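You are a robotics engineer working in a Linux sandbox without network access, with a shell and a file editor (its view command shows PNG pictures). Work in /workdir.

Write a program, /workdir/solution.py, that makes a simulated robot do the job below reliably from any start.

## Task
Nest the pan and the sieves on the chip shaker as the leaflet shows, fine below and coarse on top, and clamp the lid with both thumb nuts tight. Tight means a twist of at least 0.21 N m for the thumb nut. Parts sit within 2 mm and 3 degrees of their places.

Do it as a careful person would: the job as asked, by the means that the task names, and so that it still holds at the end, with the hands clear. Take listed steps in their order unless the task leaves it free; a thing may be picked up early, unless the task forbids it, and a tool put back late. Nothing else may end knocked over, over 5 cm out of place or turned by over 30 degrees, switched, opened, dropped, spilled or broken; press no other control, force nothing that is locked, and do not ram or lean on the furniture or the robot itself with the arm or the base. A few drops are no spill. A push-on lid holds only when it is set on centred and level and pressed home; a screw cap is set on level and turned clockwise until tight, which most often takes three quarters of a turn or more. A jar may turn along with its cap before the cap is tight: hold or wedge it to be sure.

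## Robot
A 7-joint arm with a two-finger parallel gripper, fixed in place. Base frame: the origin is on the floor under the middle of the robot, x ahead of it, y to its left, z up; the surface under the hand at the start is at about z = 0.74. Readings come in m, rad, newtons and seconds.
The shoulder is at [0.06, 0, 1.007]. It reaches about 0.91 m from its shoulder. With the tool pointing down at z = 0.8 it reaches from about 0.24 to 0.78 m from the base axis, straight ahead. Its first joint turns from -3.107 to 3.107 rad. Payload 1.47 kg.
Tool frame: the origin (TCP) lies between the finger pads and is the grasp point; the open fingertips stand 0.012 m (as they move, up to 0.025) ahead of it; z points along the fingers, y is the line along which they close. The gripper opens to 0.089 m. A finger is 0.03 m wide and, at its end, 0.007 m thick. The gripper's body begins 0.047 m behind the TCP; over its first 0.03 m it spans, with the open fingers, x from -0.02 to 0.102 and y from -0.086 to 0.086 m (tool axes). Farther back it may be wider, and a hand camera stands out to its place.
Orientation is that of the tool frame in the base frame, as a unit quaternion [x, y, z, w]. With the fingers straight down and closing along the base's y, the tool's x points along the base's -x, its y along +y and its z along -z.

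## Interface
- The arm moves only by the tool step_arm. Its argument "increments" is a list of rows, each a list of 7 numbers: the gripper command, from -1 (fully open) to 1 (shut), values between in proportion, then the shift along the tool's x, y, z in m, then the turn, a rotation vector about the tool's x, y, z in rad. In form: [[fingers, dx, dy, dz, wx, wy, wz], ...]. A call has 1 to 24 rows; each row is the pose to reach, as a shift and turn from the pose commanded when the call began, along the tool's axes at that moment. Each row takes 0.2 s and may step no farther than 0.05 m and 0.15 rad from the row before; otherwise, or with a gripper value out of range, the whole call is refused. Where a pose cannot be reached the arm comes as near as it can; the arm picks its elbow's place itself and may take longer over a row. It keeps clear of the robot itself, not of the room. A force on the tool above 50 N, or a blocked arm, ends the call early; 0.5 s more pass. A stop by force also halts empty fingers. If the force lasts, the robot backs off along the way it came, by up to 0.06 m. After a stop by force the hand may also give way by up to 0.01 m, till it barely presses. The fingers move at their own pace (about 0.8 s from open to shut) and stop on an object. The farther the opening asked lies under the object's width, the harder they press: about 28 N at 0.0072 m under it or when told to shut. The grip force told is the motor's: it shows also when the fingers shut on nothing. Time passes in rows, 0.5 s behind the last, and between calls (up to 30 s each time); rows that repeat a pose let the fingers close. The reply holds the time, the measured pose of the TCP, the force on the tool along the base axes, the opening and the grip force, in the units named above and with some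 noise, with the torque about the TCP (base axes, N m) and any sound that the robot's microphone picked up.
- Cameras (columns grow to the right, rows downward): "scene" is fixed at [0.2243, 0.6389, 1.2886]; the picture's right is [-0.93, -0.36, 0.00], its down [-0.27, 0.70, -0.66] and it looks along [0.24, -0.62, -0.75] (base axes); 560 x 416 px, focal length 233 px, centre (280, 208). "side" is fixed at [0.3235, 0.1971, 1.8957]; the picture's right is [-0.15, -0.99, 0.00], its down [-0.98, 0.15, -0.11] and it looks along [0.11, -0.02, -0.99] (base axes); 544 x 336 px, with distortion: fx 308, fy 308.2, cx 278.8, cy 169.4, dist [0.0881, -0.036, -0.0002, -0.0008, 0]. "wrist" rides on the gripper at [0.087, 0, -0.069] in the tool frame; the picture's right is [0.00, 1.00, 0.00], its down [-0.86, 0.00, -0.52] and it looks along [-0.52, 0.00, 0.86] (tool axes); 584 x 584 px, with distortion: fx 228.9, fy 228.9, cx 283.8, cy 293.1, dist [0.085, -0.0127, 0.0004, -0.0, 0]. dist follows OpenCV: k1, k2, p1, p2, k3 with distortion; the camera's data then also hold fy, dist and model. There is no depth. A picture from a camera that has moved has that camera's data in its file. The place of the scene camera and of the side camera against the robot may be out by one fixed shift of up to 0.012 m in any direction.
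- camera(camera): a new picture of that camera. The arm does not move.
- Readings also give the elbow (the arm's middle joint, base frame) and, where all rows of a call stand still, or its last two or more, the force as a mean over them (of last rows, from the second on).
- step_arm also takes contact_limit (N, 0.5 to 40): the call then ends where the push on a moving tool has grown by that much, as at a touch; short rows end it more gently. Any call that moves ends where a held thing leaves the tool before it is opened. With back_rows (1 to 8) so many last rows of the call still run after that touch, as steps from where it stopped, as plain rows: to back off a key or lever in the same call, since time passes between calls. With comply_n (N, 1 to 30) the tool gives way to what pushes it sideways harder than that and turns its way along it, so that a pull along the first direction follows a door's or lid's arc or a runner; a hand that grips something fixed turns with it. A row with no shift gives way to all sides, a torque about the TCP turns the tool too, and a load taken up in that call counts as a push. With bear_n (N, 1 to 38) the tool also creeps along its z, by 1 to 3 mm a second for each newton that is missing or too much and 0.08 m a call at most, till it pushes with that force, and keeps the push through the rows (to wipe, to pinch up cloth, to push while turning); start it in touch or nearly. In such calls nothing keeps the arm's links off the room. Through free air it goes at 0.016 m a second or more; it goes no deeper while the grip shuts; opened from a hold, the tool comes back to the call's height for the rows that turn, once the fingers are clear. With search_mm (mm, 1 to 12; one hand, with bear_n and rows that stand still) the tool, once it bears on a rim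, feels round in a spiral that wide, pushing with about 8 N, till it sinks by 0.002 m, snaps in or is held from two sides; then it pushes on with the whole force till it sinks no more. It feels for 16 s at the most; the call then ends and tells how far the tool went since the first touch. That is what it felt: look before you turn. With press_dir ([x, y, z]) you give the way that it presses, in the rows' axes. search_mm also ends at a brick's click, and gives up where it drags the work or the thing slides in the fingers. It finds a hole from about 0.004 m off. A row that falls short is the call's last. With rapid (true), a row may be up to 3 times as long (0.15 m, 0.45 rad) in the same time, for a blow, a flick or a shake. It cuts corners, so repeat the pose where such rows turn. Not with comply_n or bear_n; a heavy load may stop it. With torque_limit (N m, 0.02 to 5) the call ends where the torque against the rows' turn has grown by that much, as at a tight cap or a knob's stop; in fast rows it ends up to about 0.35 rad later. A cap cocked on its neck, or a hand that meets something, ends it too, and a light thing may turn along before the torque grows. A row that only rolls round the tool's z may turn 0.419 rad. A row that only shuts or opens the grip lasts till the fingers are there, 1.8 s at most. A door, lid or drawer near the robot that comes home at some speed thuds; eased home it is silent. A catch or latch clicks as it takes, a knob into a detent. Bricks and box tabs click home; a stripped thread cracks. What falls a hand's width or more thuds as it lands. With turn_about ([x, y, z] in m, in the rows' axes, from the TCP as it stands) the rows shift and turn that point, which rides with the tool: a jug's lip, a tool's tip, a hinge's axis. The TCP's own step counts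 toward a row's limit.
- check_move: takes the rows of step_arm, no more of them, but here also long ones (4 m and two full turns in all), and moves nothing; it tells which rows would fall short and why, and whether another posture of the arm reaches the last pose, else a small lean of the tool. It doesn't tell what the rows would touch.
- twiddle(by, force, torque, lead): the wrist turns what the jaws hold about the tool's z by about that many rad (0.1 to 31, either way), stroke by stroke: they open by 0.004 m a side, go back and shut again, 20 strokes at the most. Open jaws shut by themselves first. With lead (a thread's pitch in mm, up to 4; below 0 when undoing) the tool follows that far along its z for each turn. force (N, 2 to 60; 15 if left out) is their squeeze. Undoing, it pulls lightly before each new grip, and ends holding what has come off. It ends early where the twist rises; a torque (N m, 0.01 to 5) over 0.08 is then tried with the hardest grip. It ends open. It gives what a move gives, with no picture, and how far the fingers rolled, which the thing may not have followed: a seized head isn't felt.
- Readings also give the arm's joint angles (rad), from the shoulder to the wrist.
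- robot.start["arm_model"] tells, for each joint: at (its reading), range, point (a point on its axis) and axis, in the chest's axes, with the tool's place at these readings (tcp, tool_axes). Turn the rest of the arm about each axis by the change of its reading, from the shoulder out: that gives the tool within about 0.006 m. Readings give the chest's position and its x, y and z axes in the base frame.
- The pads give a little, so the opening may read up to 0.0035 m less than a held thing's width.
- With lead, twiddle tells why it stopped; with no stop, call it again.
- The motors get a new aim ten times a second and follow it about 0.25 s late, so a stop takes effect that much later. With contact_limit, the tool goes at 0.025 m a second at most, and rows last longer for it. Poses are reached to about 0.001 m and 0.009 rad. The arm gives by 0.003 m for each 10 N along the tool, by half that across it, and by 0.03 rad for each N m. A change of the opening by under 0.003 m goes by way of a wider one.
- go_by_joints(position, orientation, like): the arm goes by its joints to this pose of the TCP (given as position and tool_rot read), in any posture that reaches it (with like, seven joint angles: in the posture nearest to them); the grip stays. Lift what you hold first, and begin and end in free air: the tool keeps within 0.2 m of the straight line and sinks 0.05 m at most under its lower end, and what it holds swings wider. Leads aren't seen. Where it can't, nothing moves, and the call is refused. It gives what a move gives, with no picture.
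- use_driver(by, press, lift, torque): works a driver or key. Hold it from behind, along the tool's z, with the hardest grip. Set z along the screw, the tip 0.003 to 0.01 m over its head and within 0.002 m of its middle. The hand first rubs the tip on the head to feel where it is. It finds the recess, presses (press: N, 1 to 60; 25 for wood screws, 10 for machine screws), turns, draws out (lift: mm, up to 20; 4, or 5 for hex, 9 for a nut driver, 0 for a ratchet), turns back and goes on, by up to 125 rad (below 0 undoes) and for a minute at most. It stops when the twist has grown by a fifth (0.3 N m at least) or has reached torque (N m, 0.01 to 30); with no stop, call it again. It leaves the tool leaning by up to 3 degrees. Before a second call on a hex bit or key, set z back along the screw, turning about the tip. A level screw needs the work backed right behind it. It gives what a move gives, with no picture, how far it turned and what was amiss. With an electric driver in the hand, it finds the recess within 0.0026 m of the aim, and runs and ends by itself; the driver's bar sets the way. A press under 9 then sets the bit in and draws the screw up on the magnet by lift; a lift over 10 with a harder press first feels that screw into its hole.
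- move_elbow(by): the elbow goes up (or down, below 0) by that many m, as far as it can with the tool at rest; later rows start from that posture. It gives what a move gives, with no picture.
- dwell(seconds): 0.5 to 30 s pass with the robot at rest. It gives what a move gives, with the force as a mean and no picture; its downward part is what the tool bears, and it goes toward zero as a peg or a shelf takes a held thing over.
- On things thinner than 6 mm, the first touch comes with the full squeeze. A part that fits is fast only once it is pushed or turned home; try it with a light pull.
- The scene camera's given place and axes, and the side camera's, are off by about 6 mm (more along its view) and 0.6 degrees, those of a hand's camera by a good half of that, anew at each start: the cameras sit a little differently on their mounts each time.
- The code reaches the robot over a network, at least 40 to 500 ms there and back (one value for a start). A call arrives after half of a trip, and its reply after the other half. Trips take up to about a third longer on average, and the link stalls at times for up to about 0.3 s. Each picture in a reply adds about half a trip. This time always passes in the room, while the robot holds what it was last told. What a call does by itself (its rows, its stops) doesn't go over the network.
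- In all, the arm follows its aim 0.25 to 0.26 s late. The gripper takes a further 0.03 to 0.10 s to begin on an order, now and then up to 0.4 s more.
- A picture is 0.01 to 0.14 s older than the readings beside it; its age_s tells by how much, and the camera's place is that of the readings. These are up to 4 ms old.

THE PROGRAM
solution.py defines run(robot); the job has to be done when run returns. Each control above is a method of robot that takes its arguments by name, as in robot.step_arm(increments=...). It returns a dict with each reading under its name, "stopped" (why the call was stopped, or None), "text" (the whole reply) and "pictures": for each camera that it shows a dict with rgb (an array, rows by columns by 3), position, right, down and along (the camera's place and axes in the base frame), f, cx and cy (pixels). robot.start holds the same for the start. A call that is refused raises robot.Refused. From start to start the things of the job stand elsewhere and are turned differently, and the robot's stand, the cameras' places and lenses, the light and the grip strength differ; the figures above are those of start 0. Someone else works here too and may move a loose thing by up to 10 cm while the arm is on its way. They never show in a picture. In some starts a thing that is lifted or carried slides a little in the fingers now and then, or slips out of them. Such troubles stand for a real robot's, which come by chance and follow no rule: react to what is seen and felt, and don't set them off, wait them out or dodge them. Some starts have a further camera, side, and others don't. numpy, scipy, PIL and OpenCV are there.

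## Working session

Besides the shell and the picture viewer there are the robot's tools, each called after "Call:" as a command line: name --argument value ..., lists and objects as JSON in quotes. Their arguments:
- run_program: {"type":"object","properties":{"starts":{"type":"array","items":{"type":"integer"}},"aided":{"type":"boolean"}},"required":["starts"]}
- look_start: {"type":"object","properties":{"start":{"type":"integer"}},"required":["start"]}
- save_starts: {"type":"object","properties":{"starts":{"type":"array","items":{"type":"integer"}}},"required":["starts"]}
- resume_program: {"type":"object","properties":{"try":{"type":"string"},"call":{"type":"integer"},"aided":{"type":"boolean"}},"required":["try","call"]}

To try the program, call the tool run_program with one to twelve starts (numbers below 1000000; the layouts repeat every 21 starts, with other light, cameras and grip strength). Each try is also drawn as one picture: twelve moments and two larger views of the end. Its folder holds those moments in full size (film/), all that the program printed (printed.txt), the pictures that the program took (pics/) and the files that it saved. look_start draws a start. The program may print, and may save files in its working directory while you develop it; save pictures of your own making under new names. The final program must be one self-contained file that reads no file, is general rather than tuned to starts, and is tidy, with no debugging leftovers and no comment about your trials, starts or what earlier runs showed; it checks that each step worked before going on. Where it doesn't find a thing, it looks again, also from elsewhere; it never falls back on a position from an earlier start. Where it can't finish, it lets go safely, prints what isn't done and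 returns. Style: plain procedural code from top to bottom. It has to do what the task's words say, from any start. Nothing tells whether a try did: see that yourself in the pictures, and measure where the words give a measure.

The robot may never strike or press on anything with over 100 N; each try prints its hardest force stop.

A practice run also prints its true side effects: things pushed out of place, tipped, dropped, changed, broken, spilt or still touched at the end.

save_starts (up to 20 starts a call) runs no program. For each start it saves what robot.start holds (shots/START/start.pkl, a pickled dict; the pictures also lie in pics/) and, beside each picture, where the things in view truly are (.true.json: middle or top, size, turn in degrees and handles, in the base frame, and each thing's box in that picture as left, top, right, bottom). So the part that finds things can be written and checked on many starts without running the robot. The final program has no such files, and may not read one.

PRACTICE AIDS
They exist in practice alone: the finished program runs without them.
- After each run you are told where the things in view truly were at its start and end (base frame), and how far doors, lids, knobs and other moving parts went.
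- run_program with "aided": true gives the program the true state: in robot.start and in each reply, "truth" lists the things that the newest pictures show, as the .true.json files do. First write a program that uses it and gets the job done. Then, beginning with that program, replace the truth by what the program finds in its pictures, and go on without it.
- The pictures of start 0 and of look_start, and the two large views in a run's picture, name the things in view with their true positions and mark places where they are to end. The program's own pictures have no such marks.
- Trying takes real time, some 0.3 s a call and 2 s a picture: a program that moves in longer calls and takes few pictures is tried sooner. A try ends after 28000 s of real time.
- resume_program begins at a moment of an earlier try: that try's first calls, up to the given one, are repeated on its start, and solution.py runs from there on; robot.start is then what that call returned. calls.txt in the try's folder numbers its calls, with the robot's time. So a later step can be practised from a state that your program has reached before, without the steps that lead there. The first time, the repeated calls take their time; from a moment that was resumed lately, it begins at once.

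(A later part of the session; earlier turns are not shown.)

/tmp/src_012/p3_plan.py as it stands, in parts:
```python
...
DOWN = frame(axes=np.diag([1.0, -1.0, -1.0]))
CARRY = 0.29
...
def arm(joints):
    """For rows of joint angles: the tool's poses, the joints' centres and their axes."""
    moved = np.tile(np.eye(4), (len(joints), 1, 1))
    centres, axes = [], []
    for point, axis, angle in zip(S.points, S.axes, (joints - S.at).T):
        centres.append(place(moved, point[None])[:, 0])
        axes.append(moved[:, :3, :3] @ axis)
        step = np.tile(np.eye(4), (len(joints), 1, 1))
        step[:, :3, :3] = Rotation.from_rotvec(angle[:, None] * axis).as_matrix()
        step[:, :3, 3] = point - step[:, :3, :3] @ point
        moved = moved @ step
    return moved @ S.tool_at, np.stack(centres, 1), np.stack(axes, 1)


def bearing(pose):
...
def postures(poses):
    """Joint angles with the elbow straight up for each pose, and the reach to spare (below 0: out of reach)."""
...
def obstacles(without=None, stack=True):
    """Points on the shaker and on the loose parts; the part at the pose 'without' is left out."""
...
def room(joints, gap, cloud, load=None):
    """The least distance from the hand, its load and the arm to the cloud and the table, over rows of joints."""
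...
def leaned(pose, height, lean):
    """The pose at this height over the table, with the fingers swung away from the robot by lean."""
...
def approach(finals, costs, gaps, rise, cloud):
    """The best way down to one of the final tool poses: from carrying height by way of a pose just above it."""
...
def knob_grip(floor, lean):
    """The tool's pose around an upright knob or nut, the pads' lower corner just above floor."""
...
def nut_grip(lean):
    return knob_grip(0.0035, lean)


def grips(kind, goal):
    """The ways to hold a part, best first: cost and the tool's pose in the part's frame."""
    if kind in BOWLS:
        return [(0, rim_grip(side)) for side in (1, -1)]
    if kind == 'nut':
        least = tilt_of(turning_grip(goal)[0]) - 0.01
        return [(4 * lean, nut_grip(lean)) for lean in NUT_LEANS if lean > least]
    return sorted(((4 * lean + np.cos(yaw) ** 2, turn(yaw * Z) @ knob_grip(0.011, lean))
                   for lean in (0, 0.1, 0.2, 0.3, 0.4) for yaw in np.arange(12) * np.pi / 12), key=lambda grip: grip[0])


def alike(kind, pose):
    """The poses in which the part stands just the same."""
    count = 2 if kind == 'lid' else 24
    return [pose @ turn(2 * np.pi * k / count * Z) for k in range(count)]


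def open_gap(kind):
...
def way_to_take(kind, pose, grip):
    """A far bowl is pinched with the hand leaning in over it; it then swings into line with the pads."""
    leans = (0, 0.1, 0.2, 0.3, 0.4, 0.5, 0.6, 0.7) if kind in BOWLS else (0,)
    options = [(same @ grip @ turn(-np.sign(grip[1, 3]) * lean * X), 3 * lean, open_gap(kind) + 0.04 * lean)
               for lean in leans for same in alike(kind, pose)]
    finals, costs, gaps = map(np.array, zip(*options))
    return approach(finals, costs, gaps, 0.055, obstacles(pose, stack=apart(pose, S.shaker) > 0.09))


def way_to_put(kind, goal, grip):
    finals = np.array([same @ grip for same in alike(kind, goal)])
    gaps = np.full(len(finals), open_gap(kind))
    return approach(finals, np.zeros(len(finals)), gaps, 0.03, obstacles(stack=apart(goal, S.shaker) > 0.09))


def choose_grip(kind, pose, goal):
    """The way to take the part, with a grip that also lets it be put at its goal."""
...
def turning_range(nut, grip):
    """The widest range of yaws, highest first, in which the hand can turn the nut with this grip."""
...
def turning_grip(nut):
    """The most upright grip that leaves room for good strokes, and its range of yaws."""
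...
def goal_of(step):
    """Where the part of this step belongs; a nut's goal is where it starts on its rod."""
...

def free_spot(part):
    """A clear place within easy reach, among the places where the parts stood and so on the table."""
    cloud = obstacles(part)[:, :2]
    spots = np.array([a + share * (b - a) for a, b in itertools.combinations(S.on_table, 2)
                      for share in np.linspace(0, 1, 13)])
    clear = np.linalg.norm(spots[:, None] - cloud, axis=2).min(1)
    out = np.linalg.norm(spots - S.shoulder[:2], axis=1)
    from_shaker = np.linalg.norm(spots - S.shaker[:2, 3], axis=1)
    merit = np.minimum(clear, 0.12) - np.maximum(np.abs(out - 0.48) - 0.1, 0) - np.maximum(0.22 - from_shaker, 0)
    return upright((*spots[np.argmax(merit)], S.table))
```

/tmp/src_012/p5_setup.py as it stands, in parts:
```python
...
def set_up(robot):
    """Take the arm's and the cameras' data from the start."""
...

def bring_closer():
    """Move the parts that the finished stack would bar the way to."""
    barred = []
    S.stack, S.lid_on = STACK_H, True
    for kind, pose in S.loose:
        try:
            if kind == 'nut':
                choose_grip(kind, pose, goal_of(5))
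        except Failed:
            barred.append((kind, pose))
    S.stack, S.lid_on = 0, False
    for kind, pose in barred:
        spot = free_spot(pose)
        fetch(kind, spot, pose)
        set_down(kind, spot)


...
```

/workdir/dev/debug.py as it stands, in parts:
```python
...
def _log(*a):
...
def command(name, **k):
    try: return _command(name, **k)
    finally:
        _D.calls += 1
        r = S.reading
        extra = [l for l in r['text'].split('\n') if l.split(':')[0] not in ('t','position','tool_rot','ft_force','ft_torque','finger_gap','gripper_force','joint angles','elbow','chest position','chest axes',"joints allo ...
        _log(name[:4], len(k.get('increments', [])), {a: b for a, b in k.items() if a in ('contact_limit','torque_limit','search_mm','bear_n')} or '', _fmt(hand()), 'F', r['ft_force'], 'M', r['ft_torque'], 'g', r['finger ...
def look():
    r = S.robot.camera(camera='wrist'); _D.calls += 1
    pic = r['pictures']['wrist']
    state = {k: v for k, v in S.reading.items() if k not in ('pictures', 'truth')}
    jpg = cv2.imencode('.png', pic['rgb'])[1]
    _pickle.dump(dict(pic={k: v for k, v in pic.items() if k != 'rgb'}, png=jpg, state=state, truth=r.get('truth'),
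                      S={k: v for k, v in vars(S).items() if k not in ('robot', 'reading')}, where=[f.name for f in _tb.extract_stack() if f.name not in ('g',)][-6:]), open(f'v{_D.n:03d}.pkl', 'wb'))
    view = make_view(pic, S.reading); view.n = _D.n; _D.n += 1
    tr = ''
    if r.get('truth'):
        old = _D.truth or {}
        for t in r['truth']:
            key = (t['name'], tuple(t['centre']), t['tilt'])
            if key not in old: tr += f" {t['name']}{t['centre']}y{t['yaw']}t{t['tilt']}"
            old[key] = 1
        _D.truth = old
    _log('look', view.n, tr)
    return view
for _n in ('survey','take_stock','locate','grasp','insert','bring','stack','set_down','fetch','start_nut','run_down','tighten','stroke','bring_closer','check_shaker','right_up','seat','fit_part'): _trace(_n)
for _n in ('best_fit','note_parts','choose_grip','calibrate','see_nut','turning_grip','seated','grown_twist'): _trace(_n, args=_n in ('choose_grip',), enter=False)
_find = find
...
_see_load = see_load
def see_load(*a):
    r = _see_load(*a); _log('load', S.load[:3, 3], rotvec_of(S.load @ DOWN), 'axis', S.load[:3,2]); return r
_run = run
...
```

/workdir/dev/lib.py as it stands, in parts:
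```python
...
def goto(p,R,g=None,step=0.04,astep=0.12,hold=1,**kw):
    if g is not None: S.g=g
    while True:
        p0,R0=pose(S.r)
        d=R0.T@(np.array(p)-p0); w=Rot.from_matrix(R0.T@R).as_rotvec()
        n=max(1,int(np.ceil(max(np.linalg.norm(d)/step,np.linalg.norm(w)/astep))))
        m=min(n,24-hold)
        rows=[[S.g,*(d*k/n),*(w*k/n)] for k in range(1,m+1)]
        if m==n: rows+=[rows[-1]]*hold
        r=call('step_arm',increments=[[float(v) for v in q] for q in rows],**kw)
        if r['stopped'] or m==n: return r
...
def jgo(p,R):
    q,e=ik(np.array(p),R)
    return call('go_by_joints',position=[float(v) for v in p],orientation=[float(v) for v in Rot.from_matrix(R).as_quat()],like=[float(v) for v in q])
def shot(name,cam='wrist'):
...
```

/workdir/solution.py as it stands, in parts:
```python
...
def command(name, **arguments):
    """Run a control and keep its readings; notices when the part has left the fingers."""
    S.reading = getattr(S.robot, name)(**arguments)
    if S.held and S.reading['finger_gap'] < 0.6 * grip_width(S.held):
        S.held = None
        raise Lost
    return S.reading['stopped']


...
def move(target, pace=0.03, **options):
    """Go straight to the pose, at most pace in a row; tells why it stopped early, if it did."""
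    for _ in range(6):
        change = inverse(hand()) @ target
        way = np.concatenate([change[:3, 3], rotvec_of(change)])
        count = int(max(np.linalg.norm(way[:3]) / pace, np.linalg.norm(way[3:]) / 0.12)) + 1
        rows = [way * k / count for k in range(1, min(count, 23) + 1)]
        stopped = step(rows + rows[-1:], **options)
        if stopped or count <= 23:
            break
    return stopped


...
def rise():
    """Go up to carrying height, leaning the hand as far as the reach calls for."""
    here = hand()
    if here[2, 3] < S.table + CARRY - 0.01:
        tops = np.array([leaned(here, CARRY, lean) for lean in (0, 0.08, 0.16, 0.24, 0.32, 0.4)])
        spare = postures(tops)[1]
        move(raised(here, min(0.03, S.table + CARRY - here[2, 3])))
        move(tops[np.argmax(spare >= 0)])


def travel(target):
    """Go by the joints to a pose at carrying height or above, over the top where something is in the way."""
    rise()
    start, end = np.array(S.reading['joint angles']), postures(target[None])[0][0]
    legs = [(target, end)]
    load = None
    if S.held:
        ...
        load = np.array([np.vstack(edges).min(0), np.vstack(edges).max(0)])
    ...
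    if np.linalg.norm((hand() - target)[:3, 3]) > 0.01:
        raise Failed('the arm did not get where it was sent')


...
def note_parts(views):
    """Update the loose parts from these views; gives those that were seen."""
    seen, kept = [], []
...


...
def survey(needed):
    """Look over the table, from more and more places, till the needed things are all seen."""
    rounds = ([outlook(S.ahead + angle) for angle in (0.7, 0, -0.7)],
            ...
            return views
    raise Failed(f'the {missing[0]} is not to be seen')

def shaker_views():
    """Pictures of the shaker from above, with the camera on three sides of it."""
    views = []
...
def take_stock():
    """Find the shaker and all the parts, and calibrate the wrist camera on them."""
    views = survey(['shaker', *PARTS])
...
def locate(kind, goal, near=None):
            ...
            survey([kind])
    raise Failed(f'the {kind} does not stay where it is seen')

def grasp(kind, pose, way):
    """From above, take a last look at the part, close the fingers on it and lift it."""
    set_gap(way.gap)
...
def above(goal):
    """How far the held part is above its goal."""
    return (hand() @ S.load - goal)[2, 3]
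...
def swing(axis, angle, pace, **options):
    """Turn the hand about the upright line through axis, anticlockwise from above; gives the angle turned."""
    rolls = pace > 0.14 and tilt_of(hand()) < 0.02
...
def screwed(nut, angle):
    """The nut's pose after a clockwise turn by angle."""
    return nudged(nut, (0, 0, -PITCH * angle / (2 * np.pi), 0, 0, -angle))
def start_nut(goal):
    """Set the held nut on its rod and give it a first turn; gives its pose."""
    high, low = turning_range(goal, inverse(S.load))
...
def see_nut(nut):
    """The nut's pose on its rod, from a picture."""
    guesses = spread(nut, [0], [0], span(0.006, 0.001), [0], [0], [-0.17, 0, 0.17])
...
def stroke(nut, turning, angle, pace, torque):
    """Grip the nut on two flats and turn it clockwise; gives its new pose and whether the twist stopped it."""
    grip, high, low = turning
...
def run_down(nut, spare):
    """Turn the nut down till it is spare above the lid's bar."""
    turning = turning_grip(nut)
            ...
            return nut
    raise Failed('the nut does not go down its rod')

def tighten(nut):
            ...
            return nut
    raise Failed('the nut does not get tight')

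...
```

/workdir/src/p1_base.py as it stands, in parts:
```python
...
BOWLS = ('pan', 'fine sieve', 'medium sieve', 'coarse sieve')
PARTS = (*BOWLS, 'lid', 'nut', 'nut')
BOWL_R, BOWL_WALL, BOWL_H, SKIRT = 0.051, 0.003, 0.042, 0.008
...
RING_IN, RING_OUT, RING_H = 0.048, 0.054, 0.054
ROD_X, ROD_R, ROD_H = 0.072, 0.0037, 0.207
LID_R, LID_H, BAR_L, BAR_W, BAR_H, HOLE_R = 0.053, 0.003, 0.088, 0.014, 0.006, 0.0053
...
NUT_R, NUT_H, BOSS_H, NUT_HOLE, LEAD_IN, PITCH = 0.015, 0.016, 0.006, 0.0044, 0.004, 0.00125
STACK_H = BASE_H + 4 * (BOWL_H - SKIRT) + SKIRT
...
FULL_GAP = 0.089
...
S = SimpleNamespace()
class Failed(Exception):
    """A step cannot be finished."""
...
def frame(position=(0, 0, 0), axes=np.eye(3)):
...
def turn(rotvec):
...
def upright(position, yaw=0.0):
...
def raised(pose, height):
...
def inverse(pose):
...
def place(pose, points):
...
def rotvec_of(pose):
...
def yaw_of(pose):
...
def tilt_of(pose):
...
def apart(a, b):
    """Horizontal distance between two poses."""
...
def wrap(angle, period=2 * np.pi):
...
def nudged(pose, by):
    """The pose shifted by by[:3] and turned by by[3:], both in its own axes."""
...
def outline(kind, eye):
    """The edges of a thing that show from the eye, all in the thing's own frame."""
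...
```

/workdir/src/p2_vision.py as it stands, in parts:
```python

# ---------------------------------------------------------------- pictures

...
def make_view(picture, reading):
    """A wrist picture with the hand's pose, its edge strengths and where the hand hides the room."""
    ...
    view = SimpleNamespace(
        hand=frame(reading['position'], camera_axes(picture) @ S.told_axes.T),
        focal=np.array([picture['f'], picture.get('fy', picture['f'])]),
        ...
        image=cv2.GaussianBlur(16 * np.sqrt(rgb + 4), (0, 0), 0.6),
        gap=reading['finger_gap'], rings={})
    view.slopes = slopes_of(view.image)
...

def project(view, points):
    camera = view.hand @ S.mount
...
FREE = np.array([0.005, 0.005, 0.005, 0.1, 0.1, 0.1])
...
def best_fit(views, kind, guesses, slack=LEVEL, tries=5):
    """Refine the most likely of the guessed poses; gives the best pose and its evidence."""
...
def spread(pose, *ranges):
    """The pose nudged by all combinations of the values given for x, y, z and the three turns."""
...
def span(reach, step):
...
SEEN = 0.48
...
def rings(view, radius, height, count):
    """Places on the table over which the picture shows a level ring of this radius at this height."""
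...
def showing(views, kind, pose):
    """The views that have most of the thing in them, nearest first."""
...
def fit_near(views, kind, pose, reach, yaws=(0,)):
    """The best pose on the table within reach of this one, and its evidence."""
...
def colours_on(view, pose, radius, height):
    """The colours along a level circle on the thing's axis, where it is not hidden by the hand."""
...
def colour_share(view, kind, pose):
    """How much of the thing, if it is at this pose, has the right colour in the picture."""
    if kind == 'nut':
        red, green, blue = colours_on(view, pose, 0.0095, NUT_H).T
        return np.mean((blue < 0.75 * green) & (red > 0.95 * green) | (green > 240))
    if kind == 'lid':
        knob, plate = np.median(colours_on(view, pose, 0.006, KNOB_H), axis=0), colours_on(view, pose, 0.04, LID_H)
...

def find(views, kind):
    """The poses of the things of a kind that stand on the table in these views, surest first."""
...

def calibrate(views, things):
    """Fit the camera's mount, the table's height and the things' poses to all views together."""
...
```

```bash
cd /workdir; python3 - <<'E'
p='src/p2_vision.py'; s=open(p).read()
s=s.replace('''        red, green, blue = colours_on(view, pose, 0.0095, NUT_H).T
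        return np.mean((blue < 0.75 * green) & (red > 0.95 * green) | (green > 240))
''','''        red, green, blue = np.vstack([colours_on(view, pose, 0.0095, NUT_H), colours_on(view, pose, 0.012, 0.011)]).T
        return np.mean((blue < 0.8 * green) & (red > 0.95 * green))
''')
a=s.index('def find(views'); b=s.index('def calibrate(')
s=s[:a]+'''def sighting(view, kind, spot):
    """The pose of a thing of this kind at about this spot and its evidence, if the picture shows one."""
    yaws = {'nut': span(0.17, 0.17), 'lid': span(np.pi / 2, 0.05), 'shaker': span(np.pi / 2, 0.05)}.get(kind, [0])
    if colour_share(view, kind, spot) > 0.4 and showing([view], kind, spot):
        pose, score = fit_near([view], kind, spot, 0.003, yaws)
        if score > {'nut': 0.68, 'shaker': 0.52}.get(kind, 0.61) and colour_share(view, kind, pose) > 0.6:
            return score, pose
    return None


def find(views, kind):
    """The poses of the things of a kind that stand on the table in these views, surest first."""
    ring = {'nut': (NUT_R, NUT_H), 'lid': (LID_R, LID_H),
            'shaker': (BOWL_R, max(S.stack, RING_H))}.get(kind, (BOWL_R - BOWL_WALL / 2, BOWL_H))
    found = []
    for view in views:
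        if ring not in view.rings:
            view.rings[ring] = rings(view, *ring, 12)
        spots = [spot for spot in view.rings[ring] if kind == 'shaker' or S.shaker is None or apart(spot, S.shaker) > 0.075]
        found += filter(None, (sighting(view, kind, spot) for spot in spots))
    votes = [sum(score - SEEN for score, other in found if apart(pose, other) < 0.02) + score / 100 for score, pose in found]
    poses = []
    for index in np.argsort(votes)[::-1]:
        if all(apart(found[index][1], other) > (0.025 if kind == 'nut' else 0.09) for other in poses):
            poses.append(found[index][1])
    return poses


'''+s[b:]
s=s.replace('''def project(view, points):''','''def hide_load(view):
    """Mark where the held part hides the room."""
    points = 1.04 * outline(S.held, Z)[:, :3]
    points = np.vstack([points, points * (1, 1, 0)])
    for piece in (points[np.linalg.norm(points[:, :2], axis=1) < 0.056], points[np.abs(points[:, 1]) < 0.016]):
        pixels = project(view, place(view.hand @ S.load, piece))
        cv2.fillConvexPoly(view.open, cv2.convexHull(pixels.round().astype(np.int32)), 0)


def project(view, points):''')
open(p,'w').write(s)

p='src/p3_plan.py'; s=open(p).read()
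s=s.replace('''    count = 2 if kind == 'lid' else 24
''','''    count = {'lid': 2, 'nut': 12}.get(kind, 24)
''')
s=s.replace('''def way_to_put(kind, goal, grip):
    finals = np.array([same @ grip for same in alike(kind, goal)])
    gaps = np.full(len(finals), open_gap(kind))
    return approach(finals, np.zeros(len(finals)), gaps, 0.03, obstacles(stack=apart(goal, S.shaker) > 0.09))
''','''def on_shaker(pose):
    return apart(pose, S.shaker) < 0.08


def way_to_put(kind, goal, grip):
    """A nut is brought to its rod with the hand turned back as far as it goes, ready to screw."""
    goals = alike(kind, goal)
    if kind == 'nut' and on_shaker(goal):
        goals = [upright(goal[:3, 3], turning_range(goal, grip)[0])]
    gaps = np.full(len(goals), open_gap(kind))
    return approach(np.array(goals) @ grip, np.zeros(len(goals)), gaps, 0.03, obstacles(stack=not on_shaker(goal)))
''')
s=s.replace("obstacles(pose, stack=apart(pose, S.shaker) > 0.09))","obstacles(pose, stack=not on_shaker(pose)))")
s=s.replace("        least = tilt_of(turning_grip(goal)[0]) - 0.01\n","        least = tilt_of(turning_grip(goal)[0]) - 0.01 if on_shaker(goal) else -1\n")
s=s.replace("return knob_grip(0.0035, lean)","return knob_grip(0.004, lean)")
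open(p,'w').write(s)
E
cat > src/p4_act.py <<'E'


# ---------------------------------------------------------------- moving

GRAIN = 0.001


def hand():
    return frame(S.reading['position'], Rotation.from_quat(S.reading['tool_rot']).as_matrix())


def grip_width(kind):
    return {'nut': 0.029, 'lid': 0.025}.get(kind, 0.004)


def command(name, **arguments):
    """Run a control and keep its readings; notices when the part has left the fingers."""
    S.reading = getattr(S.robot, name)(**arguments)
    if S.held and S.reading['finger_gap'] < 0.6 * grip_width(S.held):
        S.loose.append((S.held, upright((*(hand() @ S.load)[:2, 3], S.table))))
        S.held = None
        raise Lost
    return S.reading['stopped']


def step(rows, **options):
    fingers = float(np.clip(1 - 2 * S.gap / FULL_GAP, -1, 1))
    return command('step_arm', increments=[[fingers, *np.round(row, 6).tolist()] for row in rows], **options)


def set_gap(gap):
    if gap != S.gap:
        S.gap = gap
        step(np.zeros((2, 6)))


def move(target, pace=0.03, **options):
    """Go straight to the pose, at most pace in a row; tells why it stopped early, if it did."""
    for _ in range(6):
        change = inverse(hand()) @ target
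        way = np.concatenate([change[:3, 3], rotvec_of(change)])
        count = int(max(np.linalg.norm(way[:3]) / pace, np.linalg.norm(way[3:]) / 0.12)) + 1
        rows = [way * k / count for k in range(1, min(count, 23) + 1)]
        stopped = step(rows + rows[-1:], **options)
        if stopped or count <= 23:
            break
    return stopped


def lift(height, pace=0.015, **options):
    return move(raised(hand(), height), pace, **options)


def settle(target, pace=0.03):
    """Go to the pose and take up what the motors, which go by steps of GRAIN, leave of the move."""
    move(target, pace)
    for _ in range(3):
        here = hand()
        error, twist = (target - here)[:3, 3] / GRAIN, rotvec_of(inverse(here) @ target)
        shift = GRAIN * np.trunc(error + np.sign(error) * (0.42, 0.42, 0.2))
        twist *= np.linalg.norm(twist) > 0.012
        if not shift.any() and not twist.any():
            break
        step([np.concatenate([shift @ here[:3, :3], twist])] * 2)


def rise():
    """Go up to carrying height, leaning the hand as far as the reach calls for."""
    here = hand()
    if here[2, 3] < S.table + CARRY - 0.01:
        tops = np.array([leaned(here, CARRY, lean) for lean in (0, 0.08, 0.16, 0.24, 0.32, 0.4)])
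        top = tops[np.argmax(postures(tops)[1] >= 0)]
        if np.linalg.norm(rotvec_of(inverse(here) @ top)) > 0.02:
            lift(min(0.03, S.table + CARRY - here[2, 3]))
        move(top)


def travel(target):
    """Go by the joints to a pose at carrying height or above, over the top where something is in the way."""
    rise()
    if np.linalg.norm((hand() - target)[:3, 3]) < 0.004 and np.linalg.norm(rotvec_of(inverse(hand()) @ target)) < 0.03:
        return
    start, end = np.array(S.reading['joint angles']), postures(target[None])[0][0]
    legs = [(target, end)]
    load = None
    if S.held:
        points = outline(S.held, Z)[:, :3]
        points = place(S.load, np.vstack([points, points * (1, 1, 0)]))
        load = np.array([points.min(0), points.max(0)])
    if S.shaker is not None and room(np.linspace(start, end, 25)[2:-2], S.reading['finger_gap'], obstacles(), load) < 0.012:
        middle = arm((start + end)[None] / 2)[0][0]
        out = middle[:2, 3] - S.shoulder[:2]
        middle[:3, 3] = (*(S.shoulder[:2] + out * min(1, 0.58 / np.linalg.norm(out))), S.table + CARRY + 0.09)
        legs.insert(0, (middle, postures(middle[None])[0][0]))
    for pose, joints in legs:
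        try:
            command('go_by_joints', position=pose[:3, 3].tolist(), like=joints.tolist(),
                    orientation=Rotation.from_matrix(pose[:3, :3]).as_quat().tolist())
        except S.robot.Refused:
            move(pose)
    if np.linalg.norm((hand() - target)[:3, 3]) > 0.01:
        raise Failed('the arm did not get where it was sent')


# ---------------------------------------------------------------- keeping track of the things

def snapshot():
    return make_view(S.robot.camera(camera='wrist')['pictures']['wrist'], S.reading)


def see_load(view):
    """Measure how the part sits in the fingers, where it may have slid or swivelled; tells whether it shows."""
    pads = frame(0.012 * Z)
    slides = spread(view.hand @ pads, span(0.008, 0.002), [0], span(0.012, 0.002), [0], span(0.42, 0.07), [0])
    slack = np.array([0.005, 0.0002, 0.005, 0.005, 0.1, 0.02]) if S.held == 'nut' else FREE
    pose, score = best_fit([view], S.held, slides @ inverse(pads) @ S.load, slack)
    change = inverse(view.hand @ S.load) @ pose
    unchanged = S.held == 'nut' and np.linalg.norm(change[:3, 3]) < 0.002 and tilt_of(change) < 0.06
    if score > SEEN and not unchanged:
        S.load = inverse(view.hand) @ pose
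    return score > SEEN


def look():
    """A picture of the room; a held part is measured in it and then left out."""
    view = snapshot()
    if S.held:
        view.shows_load = see_load(view)
        hide_load(view)
    return view


def note_parts(views):
    """Update the loose parts from these views; gives those that were seen."""
    seen, kept = [], []
    for kind in dict.fromkeys(S.left):
        wanted = S.left.count(kind) - (S.held == kind)
        found = find(views, kind)[:wanted]
        others = [pose for name, pose in S.loose if name == kind and all(apart(pose, new) > 0.02 for new in found)]
        others.sort(key=lambda pose: len(showing(views, kind, pose)))
        seen += [(kind, pose) for pose in found]
        kept += [(kind, pose) for pose in others[:wanted - len(found)]]
    S.loose = seen + kept
    return seen


def note_shaker(views):
    """Update the shaker's pose from these views, with its rods in the same order; tells whether it was seen."""
    for pose in find(views, 'shaker')[:1]:
        if S.shaker is not None and abs(wrap(yaw_of(pose) - yaw_of(S.shaker))) > np.pi / 2:
            pose = pose @ turn(np.pi * Z)
        S.shaker = pose
        return True
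    return False


def outlook(angle, out=0.5, height=0.38, lean=0.35):
    position = (*(S.shoulder[:2] + out * np.array([np.cos(angle), np.sin(angle)])), S.table + height)
    return upright(position, angle) @ DOWN @ turn(lean * Y)


def survey(needed):
    """Look over the table, from more and more places, till the needed things are all seen."""
    rounds = ([outlook(S.ahead + angle) for angle in (0.7, 0, -0.7)],
              [outlook(S.ahead + angle, 0.34, 0.36, 0.2) for angle in (-1.1, -0.35, 0.35, 1.1)],
              [outlook(S.ahead + angle, 0.68, 0.36, 0.5) for angle in (1.3, 0.8, 0.3, -0.3, -0.8, -1.3)])
    views = []
    for poses in rounds:
        rise()
        if not S.held:
            set_gap(FULL_GAP if views else 0.01)
        for pose in sorted(poses, key=lambda pose: abs(bearing(pose) - np.sign(bearing(hand()) - S.ahead) * np.pi)):
            travel(pose)
            views.append(look())
        names = ['shaker'] if 'shaker' in needed and note_shaker(views) else []
        names += [kind for kind, _ in note_parts(views)]
        missing = [kind for kind in needed if names.count(kind) < needed.count(kind)]
        if not missing:
            return views
    raise Failed(f'the {missing[0]} is not to be seen')


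def shaker_views():
    """Pictures of the shaker from above, with the camera on three sides of it."""
    views = []
    for swing in (1.9, 0, -1.9):
        out = np.linalg.norm(S.shaker[:2, 3] - S.shoulder[:2])
        travel(outlook(bearing(S.shaker), min(out, 0.63), CARRY + 0.02 * bool(S.held), 0) @ turn(swing * Z))
        views.append(look())
    return views


def take_stock():
    """Find the shaker and all the parts, and calibrate the wrist camera on them."""
    views = survey(['shaker', *PARTS]) + shaker_views()
    S.shaker, *poses = calibrate(views, [('shaker', S.shaker)] + S.loose)
    S.loose = [(kind, pose) for (kind, _), pose in zip(S.loose, poses)]
    S.on_table = [pose[:2, 3] for pose in poses]


def shaker_stays(view):
    """Whether the picture shows the shaker where it was; if not, it is found and measured anew."""
    pose, score = fit_near([view], 'shaker', S.shaker, 0.006)
    if score > 0.5 and apart(pose, S.shaker) < 0.0015 and abs(yaw_of(inverse(S.shaker) @ pose)) < 0.025:
        return True
    if score <= 0.5 and not note_shaker([view]):
        survey(['shaker'])
    before = S.shaker
    S.shaker, score = fit_near(shaker_views(), 'shaker', before, 0.012, span(0.06, 0.03))
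    return score > 0.5 and apart(before, S.shaker) < 0.0005 and None


def see_on_stack(view, kind, goal):
    """The pose of a bowl or the lid that lies at about its goal, or None."""
    offsets, tilts = span(0.009, 0.003), span(0.12, 0.06)
    pose, score = best_fit([view], kind, spread(goal, offsets, offsets, [0, 0.004, 0.008], tilts, tilts, [0]), FREE)
    return pose if score > 0.55 and colour_share(view, kind, pose) > 0.5 else None


# ---------------------------------------------------------------- taking a part

def locate(kind, goal, near):
    """Bring the hand over the loose part of this kind that is nearest to a pose, with the part in sight."""
    for _ in range(8):
        pose = min((pose for name, pose in S.loose if name == kind), key=lambda pose: apart(pose, near))
        try:
            travel(choose_grip(kind, pose, goal).hover)
        except Failed:
            travel(outlook(bearing(pose), np.clip(np.linalg.norm(pose[:2, 3] - S.shoulder[:2]), 0.35, 0.63), 0.33, 0.2))
        if on_shaker(pose) and pose[2, 3] > S.table + 0.02:
            return pose
        seen = [new for name, new in note_parts([look()]) if name == kind]
        if any(apart(new, pose) < 0.005 for new in seen):
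            return min(seen, key=lambda new: apart(new, pose))
        if all(apart(new, pose) > 0.15 for new in seen):
            survey([kind] * S.left.count(kind))
    raise Failed(f'the {kind} does not stay where it is seen')


def grasp(kind, pose, way):
    """From above, take a last look at the part, close the fingers on it and lift it."""
    set_gap(way.gap)
    travel(way.hover)
    move(raised(way.final, 0.055))
    seen, score = fit_near([look()], kind, pose, 0.006, {'lid': span(0.06, 0.03), 'nut': span(0.17, 0.17)}.get(kind, [0]))
    if score < 0.55:
        raise Lost
    final = (frame((seen - pose)[:3, 3]) if kind in BOWLS else seen @ inverse(pose)) @ way.final
    settle(raised(final, 0.035))
    if lift(final[2, 3] - hand()[2, 3], 0.005, contact_limit=4):
        raise Lost
    set_gap(0)
    if abs(S.reading['finger_gap'] / grip_width(kind) - 1) > (1.2 if kind in BOWLS else 0.15):
        raise Lost
    S.held, S.load = kind, frame((inverse(hand()) @ final)[:3, 3] * (1, 0, 1)) @ inverse(way.grip)
    S.loose = [(name, other) for name, other in S.loose if other is not pose]
    lift(0.055)
    if not look().shows_load:
        lift(-0.055, 0.004, contact_limit=3)
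        let_go()
        S.loose.append((kind, pose))
        raise Lost
    move(way.hover)


def fetch(kind, goal, near):
    pose = locate(kind, goal, near)
    grasp(kind, pose, choose_grip(kind, pose, goal))


def let_go():
    kind, S.held = S.held, None
    set_gap(open_gap(kind))


def get_clear(kind):
    """After a miss or a slip, open the fingers and go up."""
    set_gap(open_gap(kind))
    rise()


# ---------------------------------------------------------------- putting a part in its place

def above(goal):
    """How far the held part is above its goal."""
    return (hand() @ S.load - goal)[2, 3]


def bring(index):
    """Carry the held part over its place on the shaker; gives that place, turned as suits the arm."""
    for _ in range(4):
        way = way_to_put(S.held, goal_of(index), inverse(S.load))
        if not way:
            set_aside()
            raise Lost
        goal = way.final @ S.load
        travel(way.hover)
        if shaker_stays(look()):
            return goal
    raise Failed('the shaker does not stay where it is seen')


def insert(goal, depth):
    """Lower the held part into its seat, which it enters depth above the goal."""
    for _ in range(3):
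        move(raised(goal, depth + 0.012) @ inverse(S.load))
        look()
        settle(raised(goal, depth + 0.003) @ inverse(S.load))
        lift(0.0005 - above(goal), 0.0015, contact_limit=3)
        if above(goal) > depth / 2:
            step(np.zeros((2, 6)), bear_n=8, search_mm=4, press_dir=(-Z @ hand()[:3, :3]).tolist())
            look()
        if above(goal) < depth / 2:
            return
    lift(depth + 0.012)
    set_aside()
    raise Lost


def stack(index):
    """Seat the held bowl or lid on the shaker's axis, let go of it and see that it sits right."""
    kind, goal = S.held, bring(index)
    insert(goal, ROD_H - STACK_H - LID_H if kind == 'lid' else SKIRT)
    let_go()
    lift(0.05)
    pose = see_on_stack(look(), kind, goal)
    if pose is None or apart(pose, goal) > 0.002 or (pose - goal)[2, 3] > 0.003 or tilt_of(pose) > 0.045:
        S.loose.append((kind, goal if pose is None else pose))
        raise Lost


def set_aside():
    """Put the held part down on a free spot of the table."""
    kind = S.held
    way = way_to_put(kind, free_spot(), inverse(S.load))
    if not way:
        raise Failed(f'there is no room to put the {kind} down')
    spot = way.final @ S.load
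    travel(way.hover)
    look()
    move(raised(spot, 0.02) @ inverse(S.load))
    lift(-0.024, 0.002, contact_limit=3)
    let_go()
    S.loose.append((kind, spot))
    lift(0.05)


# ---------------------------------------------------------------- the nuts

FLAT = np.pi / 6
SEAT_H = STACK_H + BAR_H


def swing(axis, angle, pace, **options):
    """Turn the hand about the upright line through axis, anticlockwise from above; gives the angle turned."""
    rolls = tilt_of(hand()) < 0.02 and np.linalg.norm((hand()[:3, 3] - axis)[:2]) < 0.0015
    count = int(abs(angle) / (pace if rolls else min(pace, 0.14))) + 1
    turned, stopped = 0, None
    for rows in np.array_split(np.full(count, angle / count), max(count // 24, int(abs(angle) / 3.15)) + 1):
        start = hand()
        centre = np.zeros(3) if rolls else place(inverse(start), axis[None])[0]
        spins = np.outer(np.cumsum(rows), -Z if rolls else Z @ start[:3, :3])
        rows = np.hstack([centre - Rotation.from_rotvec(spins).apply(centre), spins])
        stopped = step([*rows, rows[-1]], **options)
        turned += wrap(yaw_of(hand() @ inverse(start)) - np.sign(angle)) + np.sign(angle)
        if stopped:
            break
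    return turned, stopped


def screwed(nut, angle):
    """The nut's pose after a clockwise turn by angle."""
    return nudged(nut, (0, 0, -PITCH * angle / (2 * np.pi), 0, 0, -angle))


def start_nut(index):
    """Set the held nut on its rod and give it a first turn; gives its pose."""
    goal = bring(index)
    high, low = turning_range(goal, inverse(S.load))
    insert(goal, LEAD_IN)
    lift(-0.002, 0.001, contact_limit=3)
    turned, _ = swing((hand() @ S.load)[:3, 3], -min(high - low, np.pi), 0.14, torque_limit=0.15)
    lift(0.003, 0.001, contact_limit=4)
    lift(-0.003, 0.001, contact_limit=6)
    let_go()
    return screwed(goal, -turned)


def see_nut(nut):
    """The nut's pose on its rod, from a picture."""
    guesses = spread(nut, [0], [0], span(0.006, 0.001), [0], [0], [-0.17, 0, 0.17])
    return best_fit([look()], 'nut', guesses, np.array([0, 0, 0.005, 0, 0, 0.1]))


def stroke(nut, turning, angle, pace, torque):
    """Grip the nut on two flats and turn it clockwise; gives its new pose and whether the twist stopped it."""
    grip, high, low = turning
    start = high - (high - yaw_of(nut)) % FLAT
    swing(nut[:3, 3], wrap(start - yaw_of(hand() @ inverse(grip)) - (high - low) / 2) + (high - low) / 2, 0.4)
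    settle(upright(nut[:3, 3], start) @ grip)
    set_gap(0)
    turned, stopped = swing(nut[:3, 3], -min(angle, start - low, np.pi, 23 * pace), pace, torque_limit=torque)
    set_gap(0.044)
    return screwed(upright(nut[:3, 3], start), -turned), stopped


def run_down(nut, spare):
    """Turn the nut down till it is spare above the lid's bar."""
    turning = turning_grip(nut)
    settle(upright(nut[:3, 3], yaw_of(hand() @ DOWN)) @ turning[0])
    for count in range(40):
        if count % 3 == 0:
            if see_nut(nut)[1] < 0.55:
                raise Failed('the nut is not on its rod')
        left = (nut[2, 3] - S.table - SEAT_H - spare) / PITCH * 2 * np.pi
        if left < 0.5:
            return nut
        nut, stopped = stroke(nut, turning, left, 0.28, 0.15)
        if stopped:
            return nut
    raise Failed('the nut does not go down its rod')


def tighten(nut):
    turning = turning_grip(nut)
    grip, high, low = turning
    final = upright(nut[:3, 3], high) @ grip
    if apart(hand(), nut) > 0.03:
        way = approach(final[None], np.zeros(1), [open_gap('nut')], 0.03, obstacles(stack=False))
        travel(way.hover)
        settle(raised(final, 0.02))
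        lift(-0.02, 0.004, contact_limit=4)
    for _ in range(20):
        nut, stopped = stroke(nut, turning, np.pi, 0.05, 0.28)
        if stopped:
            see_nut(nut)
            return nut
    raise Failed('the nut does not get tight')
E
python3 - <<'E'
p='/workdir/src/p4_act.py'; s=open(p).read()
s=s.replace('''    before = S.shaker
    S.shaker, score = fit_near(shaker_views(), 'shaker', before, 0.012, span(0.06, 0.03))
    return score > 0.5 and apart(before, S.shaker) < 0.0005 and None
''','''    S.shaker, _ = fit_near(shaker_views(), 'shaker', S.shaker, 0.012, span(0.06, 0.03))
    return False
''')
open(p,'w').write(s)
p='/workdir/src/p3_plan.py'; s=open(p).read()
s=s.replace("def free_spot(part):","def free_spot():").replace("cloud = obstacles(part)[:, :2]","cloud = obstacles()[:, :2]")
open(p,'w').write(s)
p='/workdir/src/p5_setup.py'; s=open(p).read()
a=s.index('def bring_closer')
s=s[:a]+'''def persist(kind, action):
    """Do the action, again if the part is missed or slips; gives its result."""
    for _ in range(8):
        try:
            return action()
        except Lost:
            get_clear(kind)
    raise Failed(f'the {kind} could not be brought to its place')


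def bring_closer():
    """Move the nuts that the finished stack would bar the way to."""
    barred = []
    S.stack, S.lid_on = STACK_H, True
    for kind, pose in S.loose:
        try:
            if kind == 'nut':
                choose_grip(kind, pose, goal_of(5))
        except Failed:
            barred.append(pose)
    S.stack, S.lid_on = 0, False
    for pose in barred:
        persist('nut', lambda: (fetch('nut', free_spot(), pose), set_aside()))


def fit_part(index):
    fetch(PARTS[index], goal_of(index), goal_of(index))
    return start_nut(index) if PARTS[index] == 'nut' else stack(index)


def do_job():
    lift(max(0, S.table + 0.36 - hand()[2, 3]), 0.03)
    take_stock()
    bring_closer()
    nuts = []
    for index, kind in enumerate(PARTS):
        nut = persist(kind, lambda: fit_part(index))
        S.left.remove(kind)
        if kind in BOWLS:
            S.stack = goal_of(index)[2, 3] - S.table + BOWL_H
        S.lid_on |= kind == 'lid'
        if kind == 'nut':
            nuts.append(run_down(nut, 0.0008))
    for i in (1, 0, 1):
        nuts[i] = tighten(nuts[i])


def run(robot):
    set_up(robot)
    try:
        do_job()
    except Failed as reason:
        print('Not done:', reason)
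    rise()
'''
open(p,'w').write(s)
p='/workdir/dev/debug.py'; s=open(p).read()
s=s.replace("def look():","def snapshot():")
s=s.replace("'bring_closer','check_shaker','right_up','seat','fit_part')","'bring_closer','set_aside','fit_part','get_clear')")
s=s.replace("'seated','grown_twist')","'see_on_stack','shaker_stays')")
s=s.replace("_see_load(*a); _log('load', S.load[:3, 3], rotvec_of(S.load @ DOWN), 'axis', S.load[:3,2]); return r","_see_load(*a); _log('load', S.load[:3, 3], 'axis', S.load[:3,2], r); return r")
open(p,'w').write(s)
E
./build.sh; python3 t11.py $(seq 0 20)
```

```text
built
 0 fk 0.7 1.5 aim -1.01 0.48 | pan L0.0/0.0 c26,14 fine L0.0/0.0 c39,14 medi L0.0/0.0 c39,20 coar L0.1/0.3 c36,17 lid L0.0/0.0 c32,29 y90 nut L0.0/0.0 c20,21 S0.0,3.8 nut L0.4/0.4 c23,21 S0.0,3.8 7.6s
 1 fk 0.4 0.5 aim -0.90 0.30 | pan L0.0/0.2 c39,14 fine L0.0/0.0 c39,14 medi L0.1/0.3 c36,37 coar L0.0/0.2 c39,52 lid L0.0/0.0 c32,29 y90 nut L0.0/0.0 c25,17 S0.0,3.8 nut L0.0/0.2 c16,18 S0.0,3.8 6.0s
 2 fk 0.7 0.6 aim -0.17 0.97 | pan L0.1/0.3 c16,12 fine L0.0/0.0 c39,14 medi L0.3/0.5 c29,20 coar L0.0/0.2 c39,40 lid L0.0/0.0 c32,29 y90 nut L0.0/0.0 c16,16 S0.0,3.8 nut L0.0/0.0 c25,16 S0.0,3.8 5.2s
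 3 fk 0.8 2.1 aim -1.00 0.28 | pan L0.0/0.0 c39,11 fine L0.0/0.0 c39,14 medi L0.3/0.5 c29,15 coar L0.0/0.0 c39,16 lid L0.1/0.1 c32,30 y90 nut L0.0/0.0 c25,21 S0.0,3.8 nut L0.6/0.6 c21,21 S0.4,2.0 7.0s
 4 fk 0.2 0.9 aim -0.47 0.58 | pan L0.0/0.2 c39,14 fine L0.0/0.2 c39,14 medi L0.0/0.2 c39,15 coar L0.0/0.0 c39,40 lid L0.0/0.0 c32,29 y90 nut L0.0/0.2 c25,16 S0.0,3.8 nut L0.0/0.0 c25,17 S0.0,3.8 3.9s
 5 fk 1.0 0.9 aim -1.02 0.13 | pan L0.2/0.4 c32,14 fine L0.0/0.0 c39,14 medi L0.5/0.7 c21,15 coar L0.0/0.2 c39,40 lid L0.0/0.0 c32,29 y90 nut L0.0/0.0 c18,16 S0.0,3.8 nut L0.0/0.0 c25,17 S0.0,3.8 3.9s
 6 fk 0.4 1.2 aim -0.79 0.33 | pan L0.0/0.0 c39,14 fine L0.0/0.0 c33,13 medi L0.3/0.5 c29,20 coar L0.0/0.1 c39,17 lid L0.0/0.0 c32,29 y90 nut L0.0/0.0 c25,21 S0.0,3.8 nut FAIL 5.5s
 7 fk 0.4 0.5 aim -0.67 0.38 | pan L0.0/0.1 c39,14 fine L0.1/0.2 c20,13 medi L0.0/0.0 c39,20 coar L0.0/0.1 c39,17 lid L0.0/0.0 c32,29 y90 nut L0.0/0.0 c7,21 S0.0,3.8 nut L0.0/0.0 c25,21 S0.0,3.8 5.5s
 8 fk 0.3 1.2 aim -0.04 0.90 | pan L0.0/0.0 c39,14 fine L0.0/0.2 c39,13 medi L0.6/0.8 c11,15 coar L0.0/0.0 c39,16 lid L0.0/0.0 c32,29 y90 nut L0.0/0.0 c25,21 S0.0,3.8 nut L0.0/0.0 c25,21 S0.0,3.8 4.3s
 9 fk 0.5 1.8 aim -0.93 0.30 | pan L0.0/0.2 c39,14 fine L0.0/0.2 c39,14 medi L0.0/0.2 c39,33 coar L0.0/0.2 c29,42 lid L0.0/0.0 c32,29 y90 nut L0.0/0.0 c25,18 S0.0,3.8 nut L0.0/0.0 c25,18 S0.0,3.8 3.7s
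10 fk 0.4 0.7 aim -0.53 0.73 | pan L0.0/0.1 c22,14 fine L0.0/0.2 c39,14 medi L0.2/0.4 c32,33 coar L0.0/0.0 c39,52 lid L0.0/0.0 c32,29 y90 nut L0.5/0.5 c22,15 S0.2,2.0 nut L0.0/0.0 c25,16 S0.0,3.8 3.7s
11 fk 0.2 1.4 aim -0.36 0.63 | pan L0.2/0.4 c31,14 fine L0.0/0.0 c39,14 medi L0.0/0.0 c39,33 coar L0.0/0.2 c39,42 lid L0.0/0.0 c32,29 y90 nut L0.3/0.3 c24,18 S0.1,2.8 nut L0.0/0.2 c25,17 S0.0,3.8 4.5s
12 fk 0.5 0.9 aim -0.71 0.47 | pan L0.4/0.6 c25,14 fine L0.0/0.1 c39,14 medi L0.0/0.0 c21,15 coar L0.0/0.1 c39,40 lid L0.0/0.0 c32,29 y90 nut L0.0/0.2 c21,16 S0.0,3.8 nut L0.1/0.3 c25,16 S0.0,3.8 4.0s
13 fk 0.2 1.0 aim -1.00 0.29 | pan L0.0/0.1 c39,14 fine L0.0/0.0 c39,14 medi L0.0/0.0 c32,33 coar L0.1/0.3 c36,42 lid L0.0/0.0 c32,29 y90 nut L0.0/0.0 c24,18 S0.0,3.8 nut L0.0/0.0 c25,18 S0.0,3.8 4.1s
14 fk 0.3 0.7 aim -0.58 0.47 | pan L0.0/0.0 c39,14 fine L0.1/0.3 c36,13 medi L0.0/0.1 c39,20 coar L0.0/0.2 c39,16 lid L0.0/0.0 c32,29 y90 nut L0.0/0.0 c25,21 S0.0,3.8 nut L0.0/0.0 c25,21 S0.0,3.8 5.3s
15 fk 0.3 0.7 aim -0.78 0.32 | pan L0.0/0.2 c39,14 fine L0.0/0.0 c39,14 medi L0.0/0.0 c39,33 coar L0.0/0.0 c39,42 lid L0.0/0.0 c32,29 y90 nut L0.5/0.5 c22,18 S0.1,2.2 nut L0.0/0.0 c25,17 S0.0,3.8 3.8s
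16 fk 0.7 1.0 aim -0.61 0.70 | pan L0.0/0.0 c39,14 fine L0.0/0.2 c33,14 medi L0.0/0.0 c39,20 coar L0.0/0.0 c39,33 lid L0.0/0.0 c32,29 y90 nut L0.5/0.5 c22,21 S0.1,2.4 nut L0.0/0.0 c25,21 S0.0,3.8 5.1s
17 fk 0.2 2.6 aim -0.70 0.41 | pan L0.0/0.0 c39,14 fine L0.2/0.4 c32,13 medi L0.0/0.0 c39,20 coar L0.0/0.1 c39,16 lid L0.0/0.0 c32,29 y90 nut L0.0/0.0 c25,21 S0.0,3.8 nut L0.0/0.0 c25,21 S0.0,3.8 5.2s
18 fk 0.4 1.6 aim -0.11 1.13 | pan L0.0/0.2 c39,14 fine L0.0/0.0 c39,14 medi L0.0/0.2 c39,15 coar L0.0/0.0 c39,40 lid L0.0/0.0 c32,29 y90 nut L0.0/0.0 c13,17 S0.0,3.8 nut L0.0/0.0 c25,16 S0.0,3.8 3.1s
19 fk 0.2 0.9 aim -0.77 0.53 | pan L0.2/0.4 c32,14 fine L0.0/0.0 c39,14 medi L0.0/0.0 c31,33 coar L0.0/0.0 c39,42 lid L0.0/0.0 c32,29 y90 nut L0.0/0.1 c25,18 S0.0,3.8 nut L0.0/0.0 c25,18 S0.0,3.8 2.9s
20 fk 0.6 0.9 aim -0.62 0.68 | pan L0.0/0.0 c39,14 fine L0.0/0.0 c39,14 medi L0.0/0.0 c39,32 coar L0.0/0.2 c39,42 lid L0.0/0.0 c32,29 y90 nut L0.0/0.2 c13,19 S0.0,3.8 nut L0.0/0.0 c16,21 S0.0,3.8 3.0s
```

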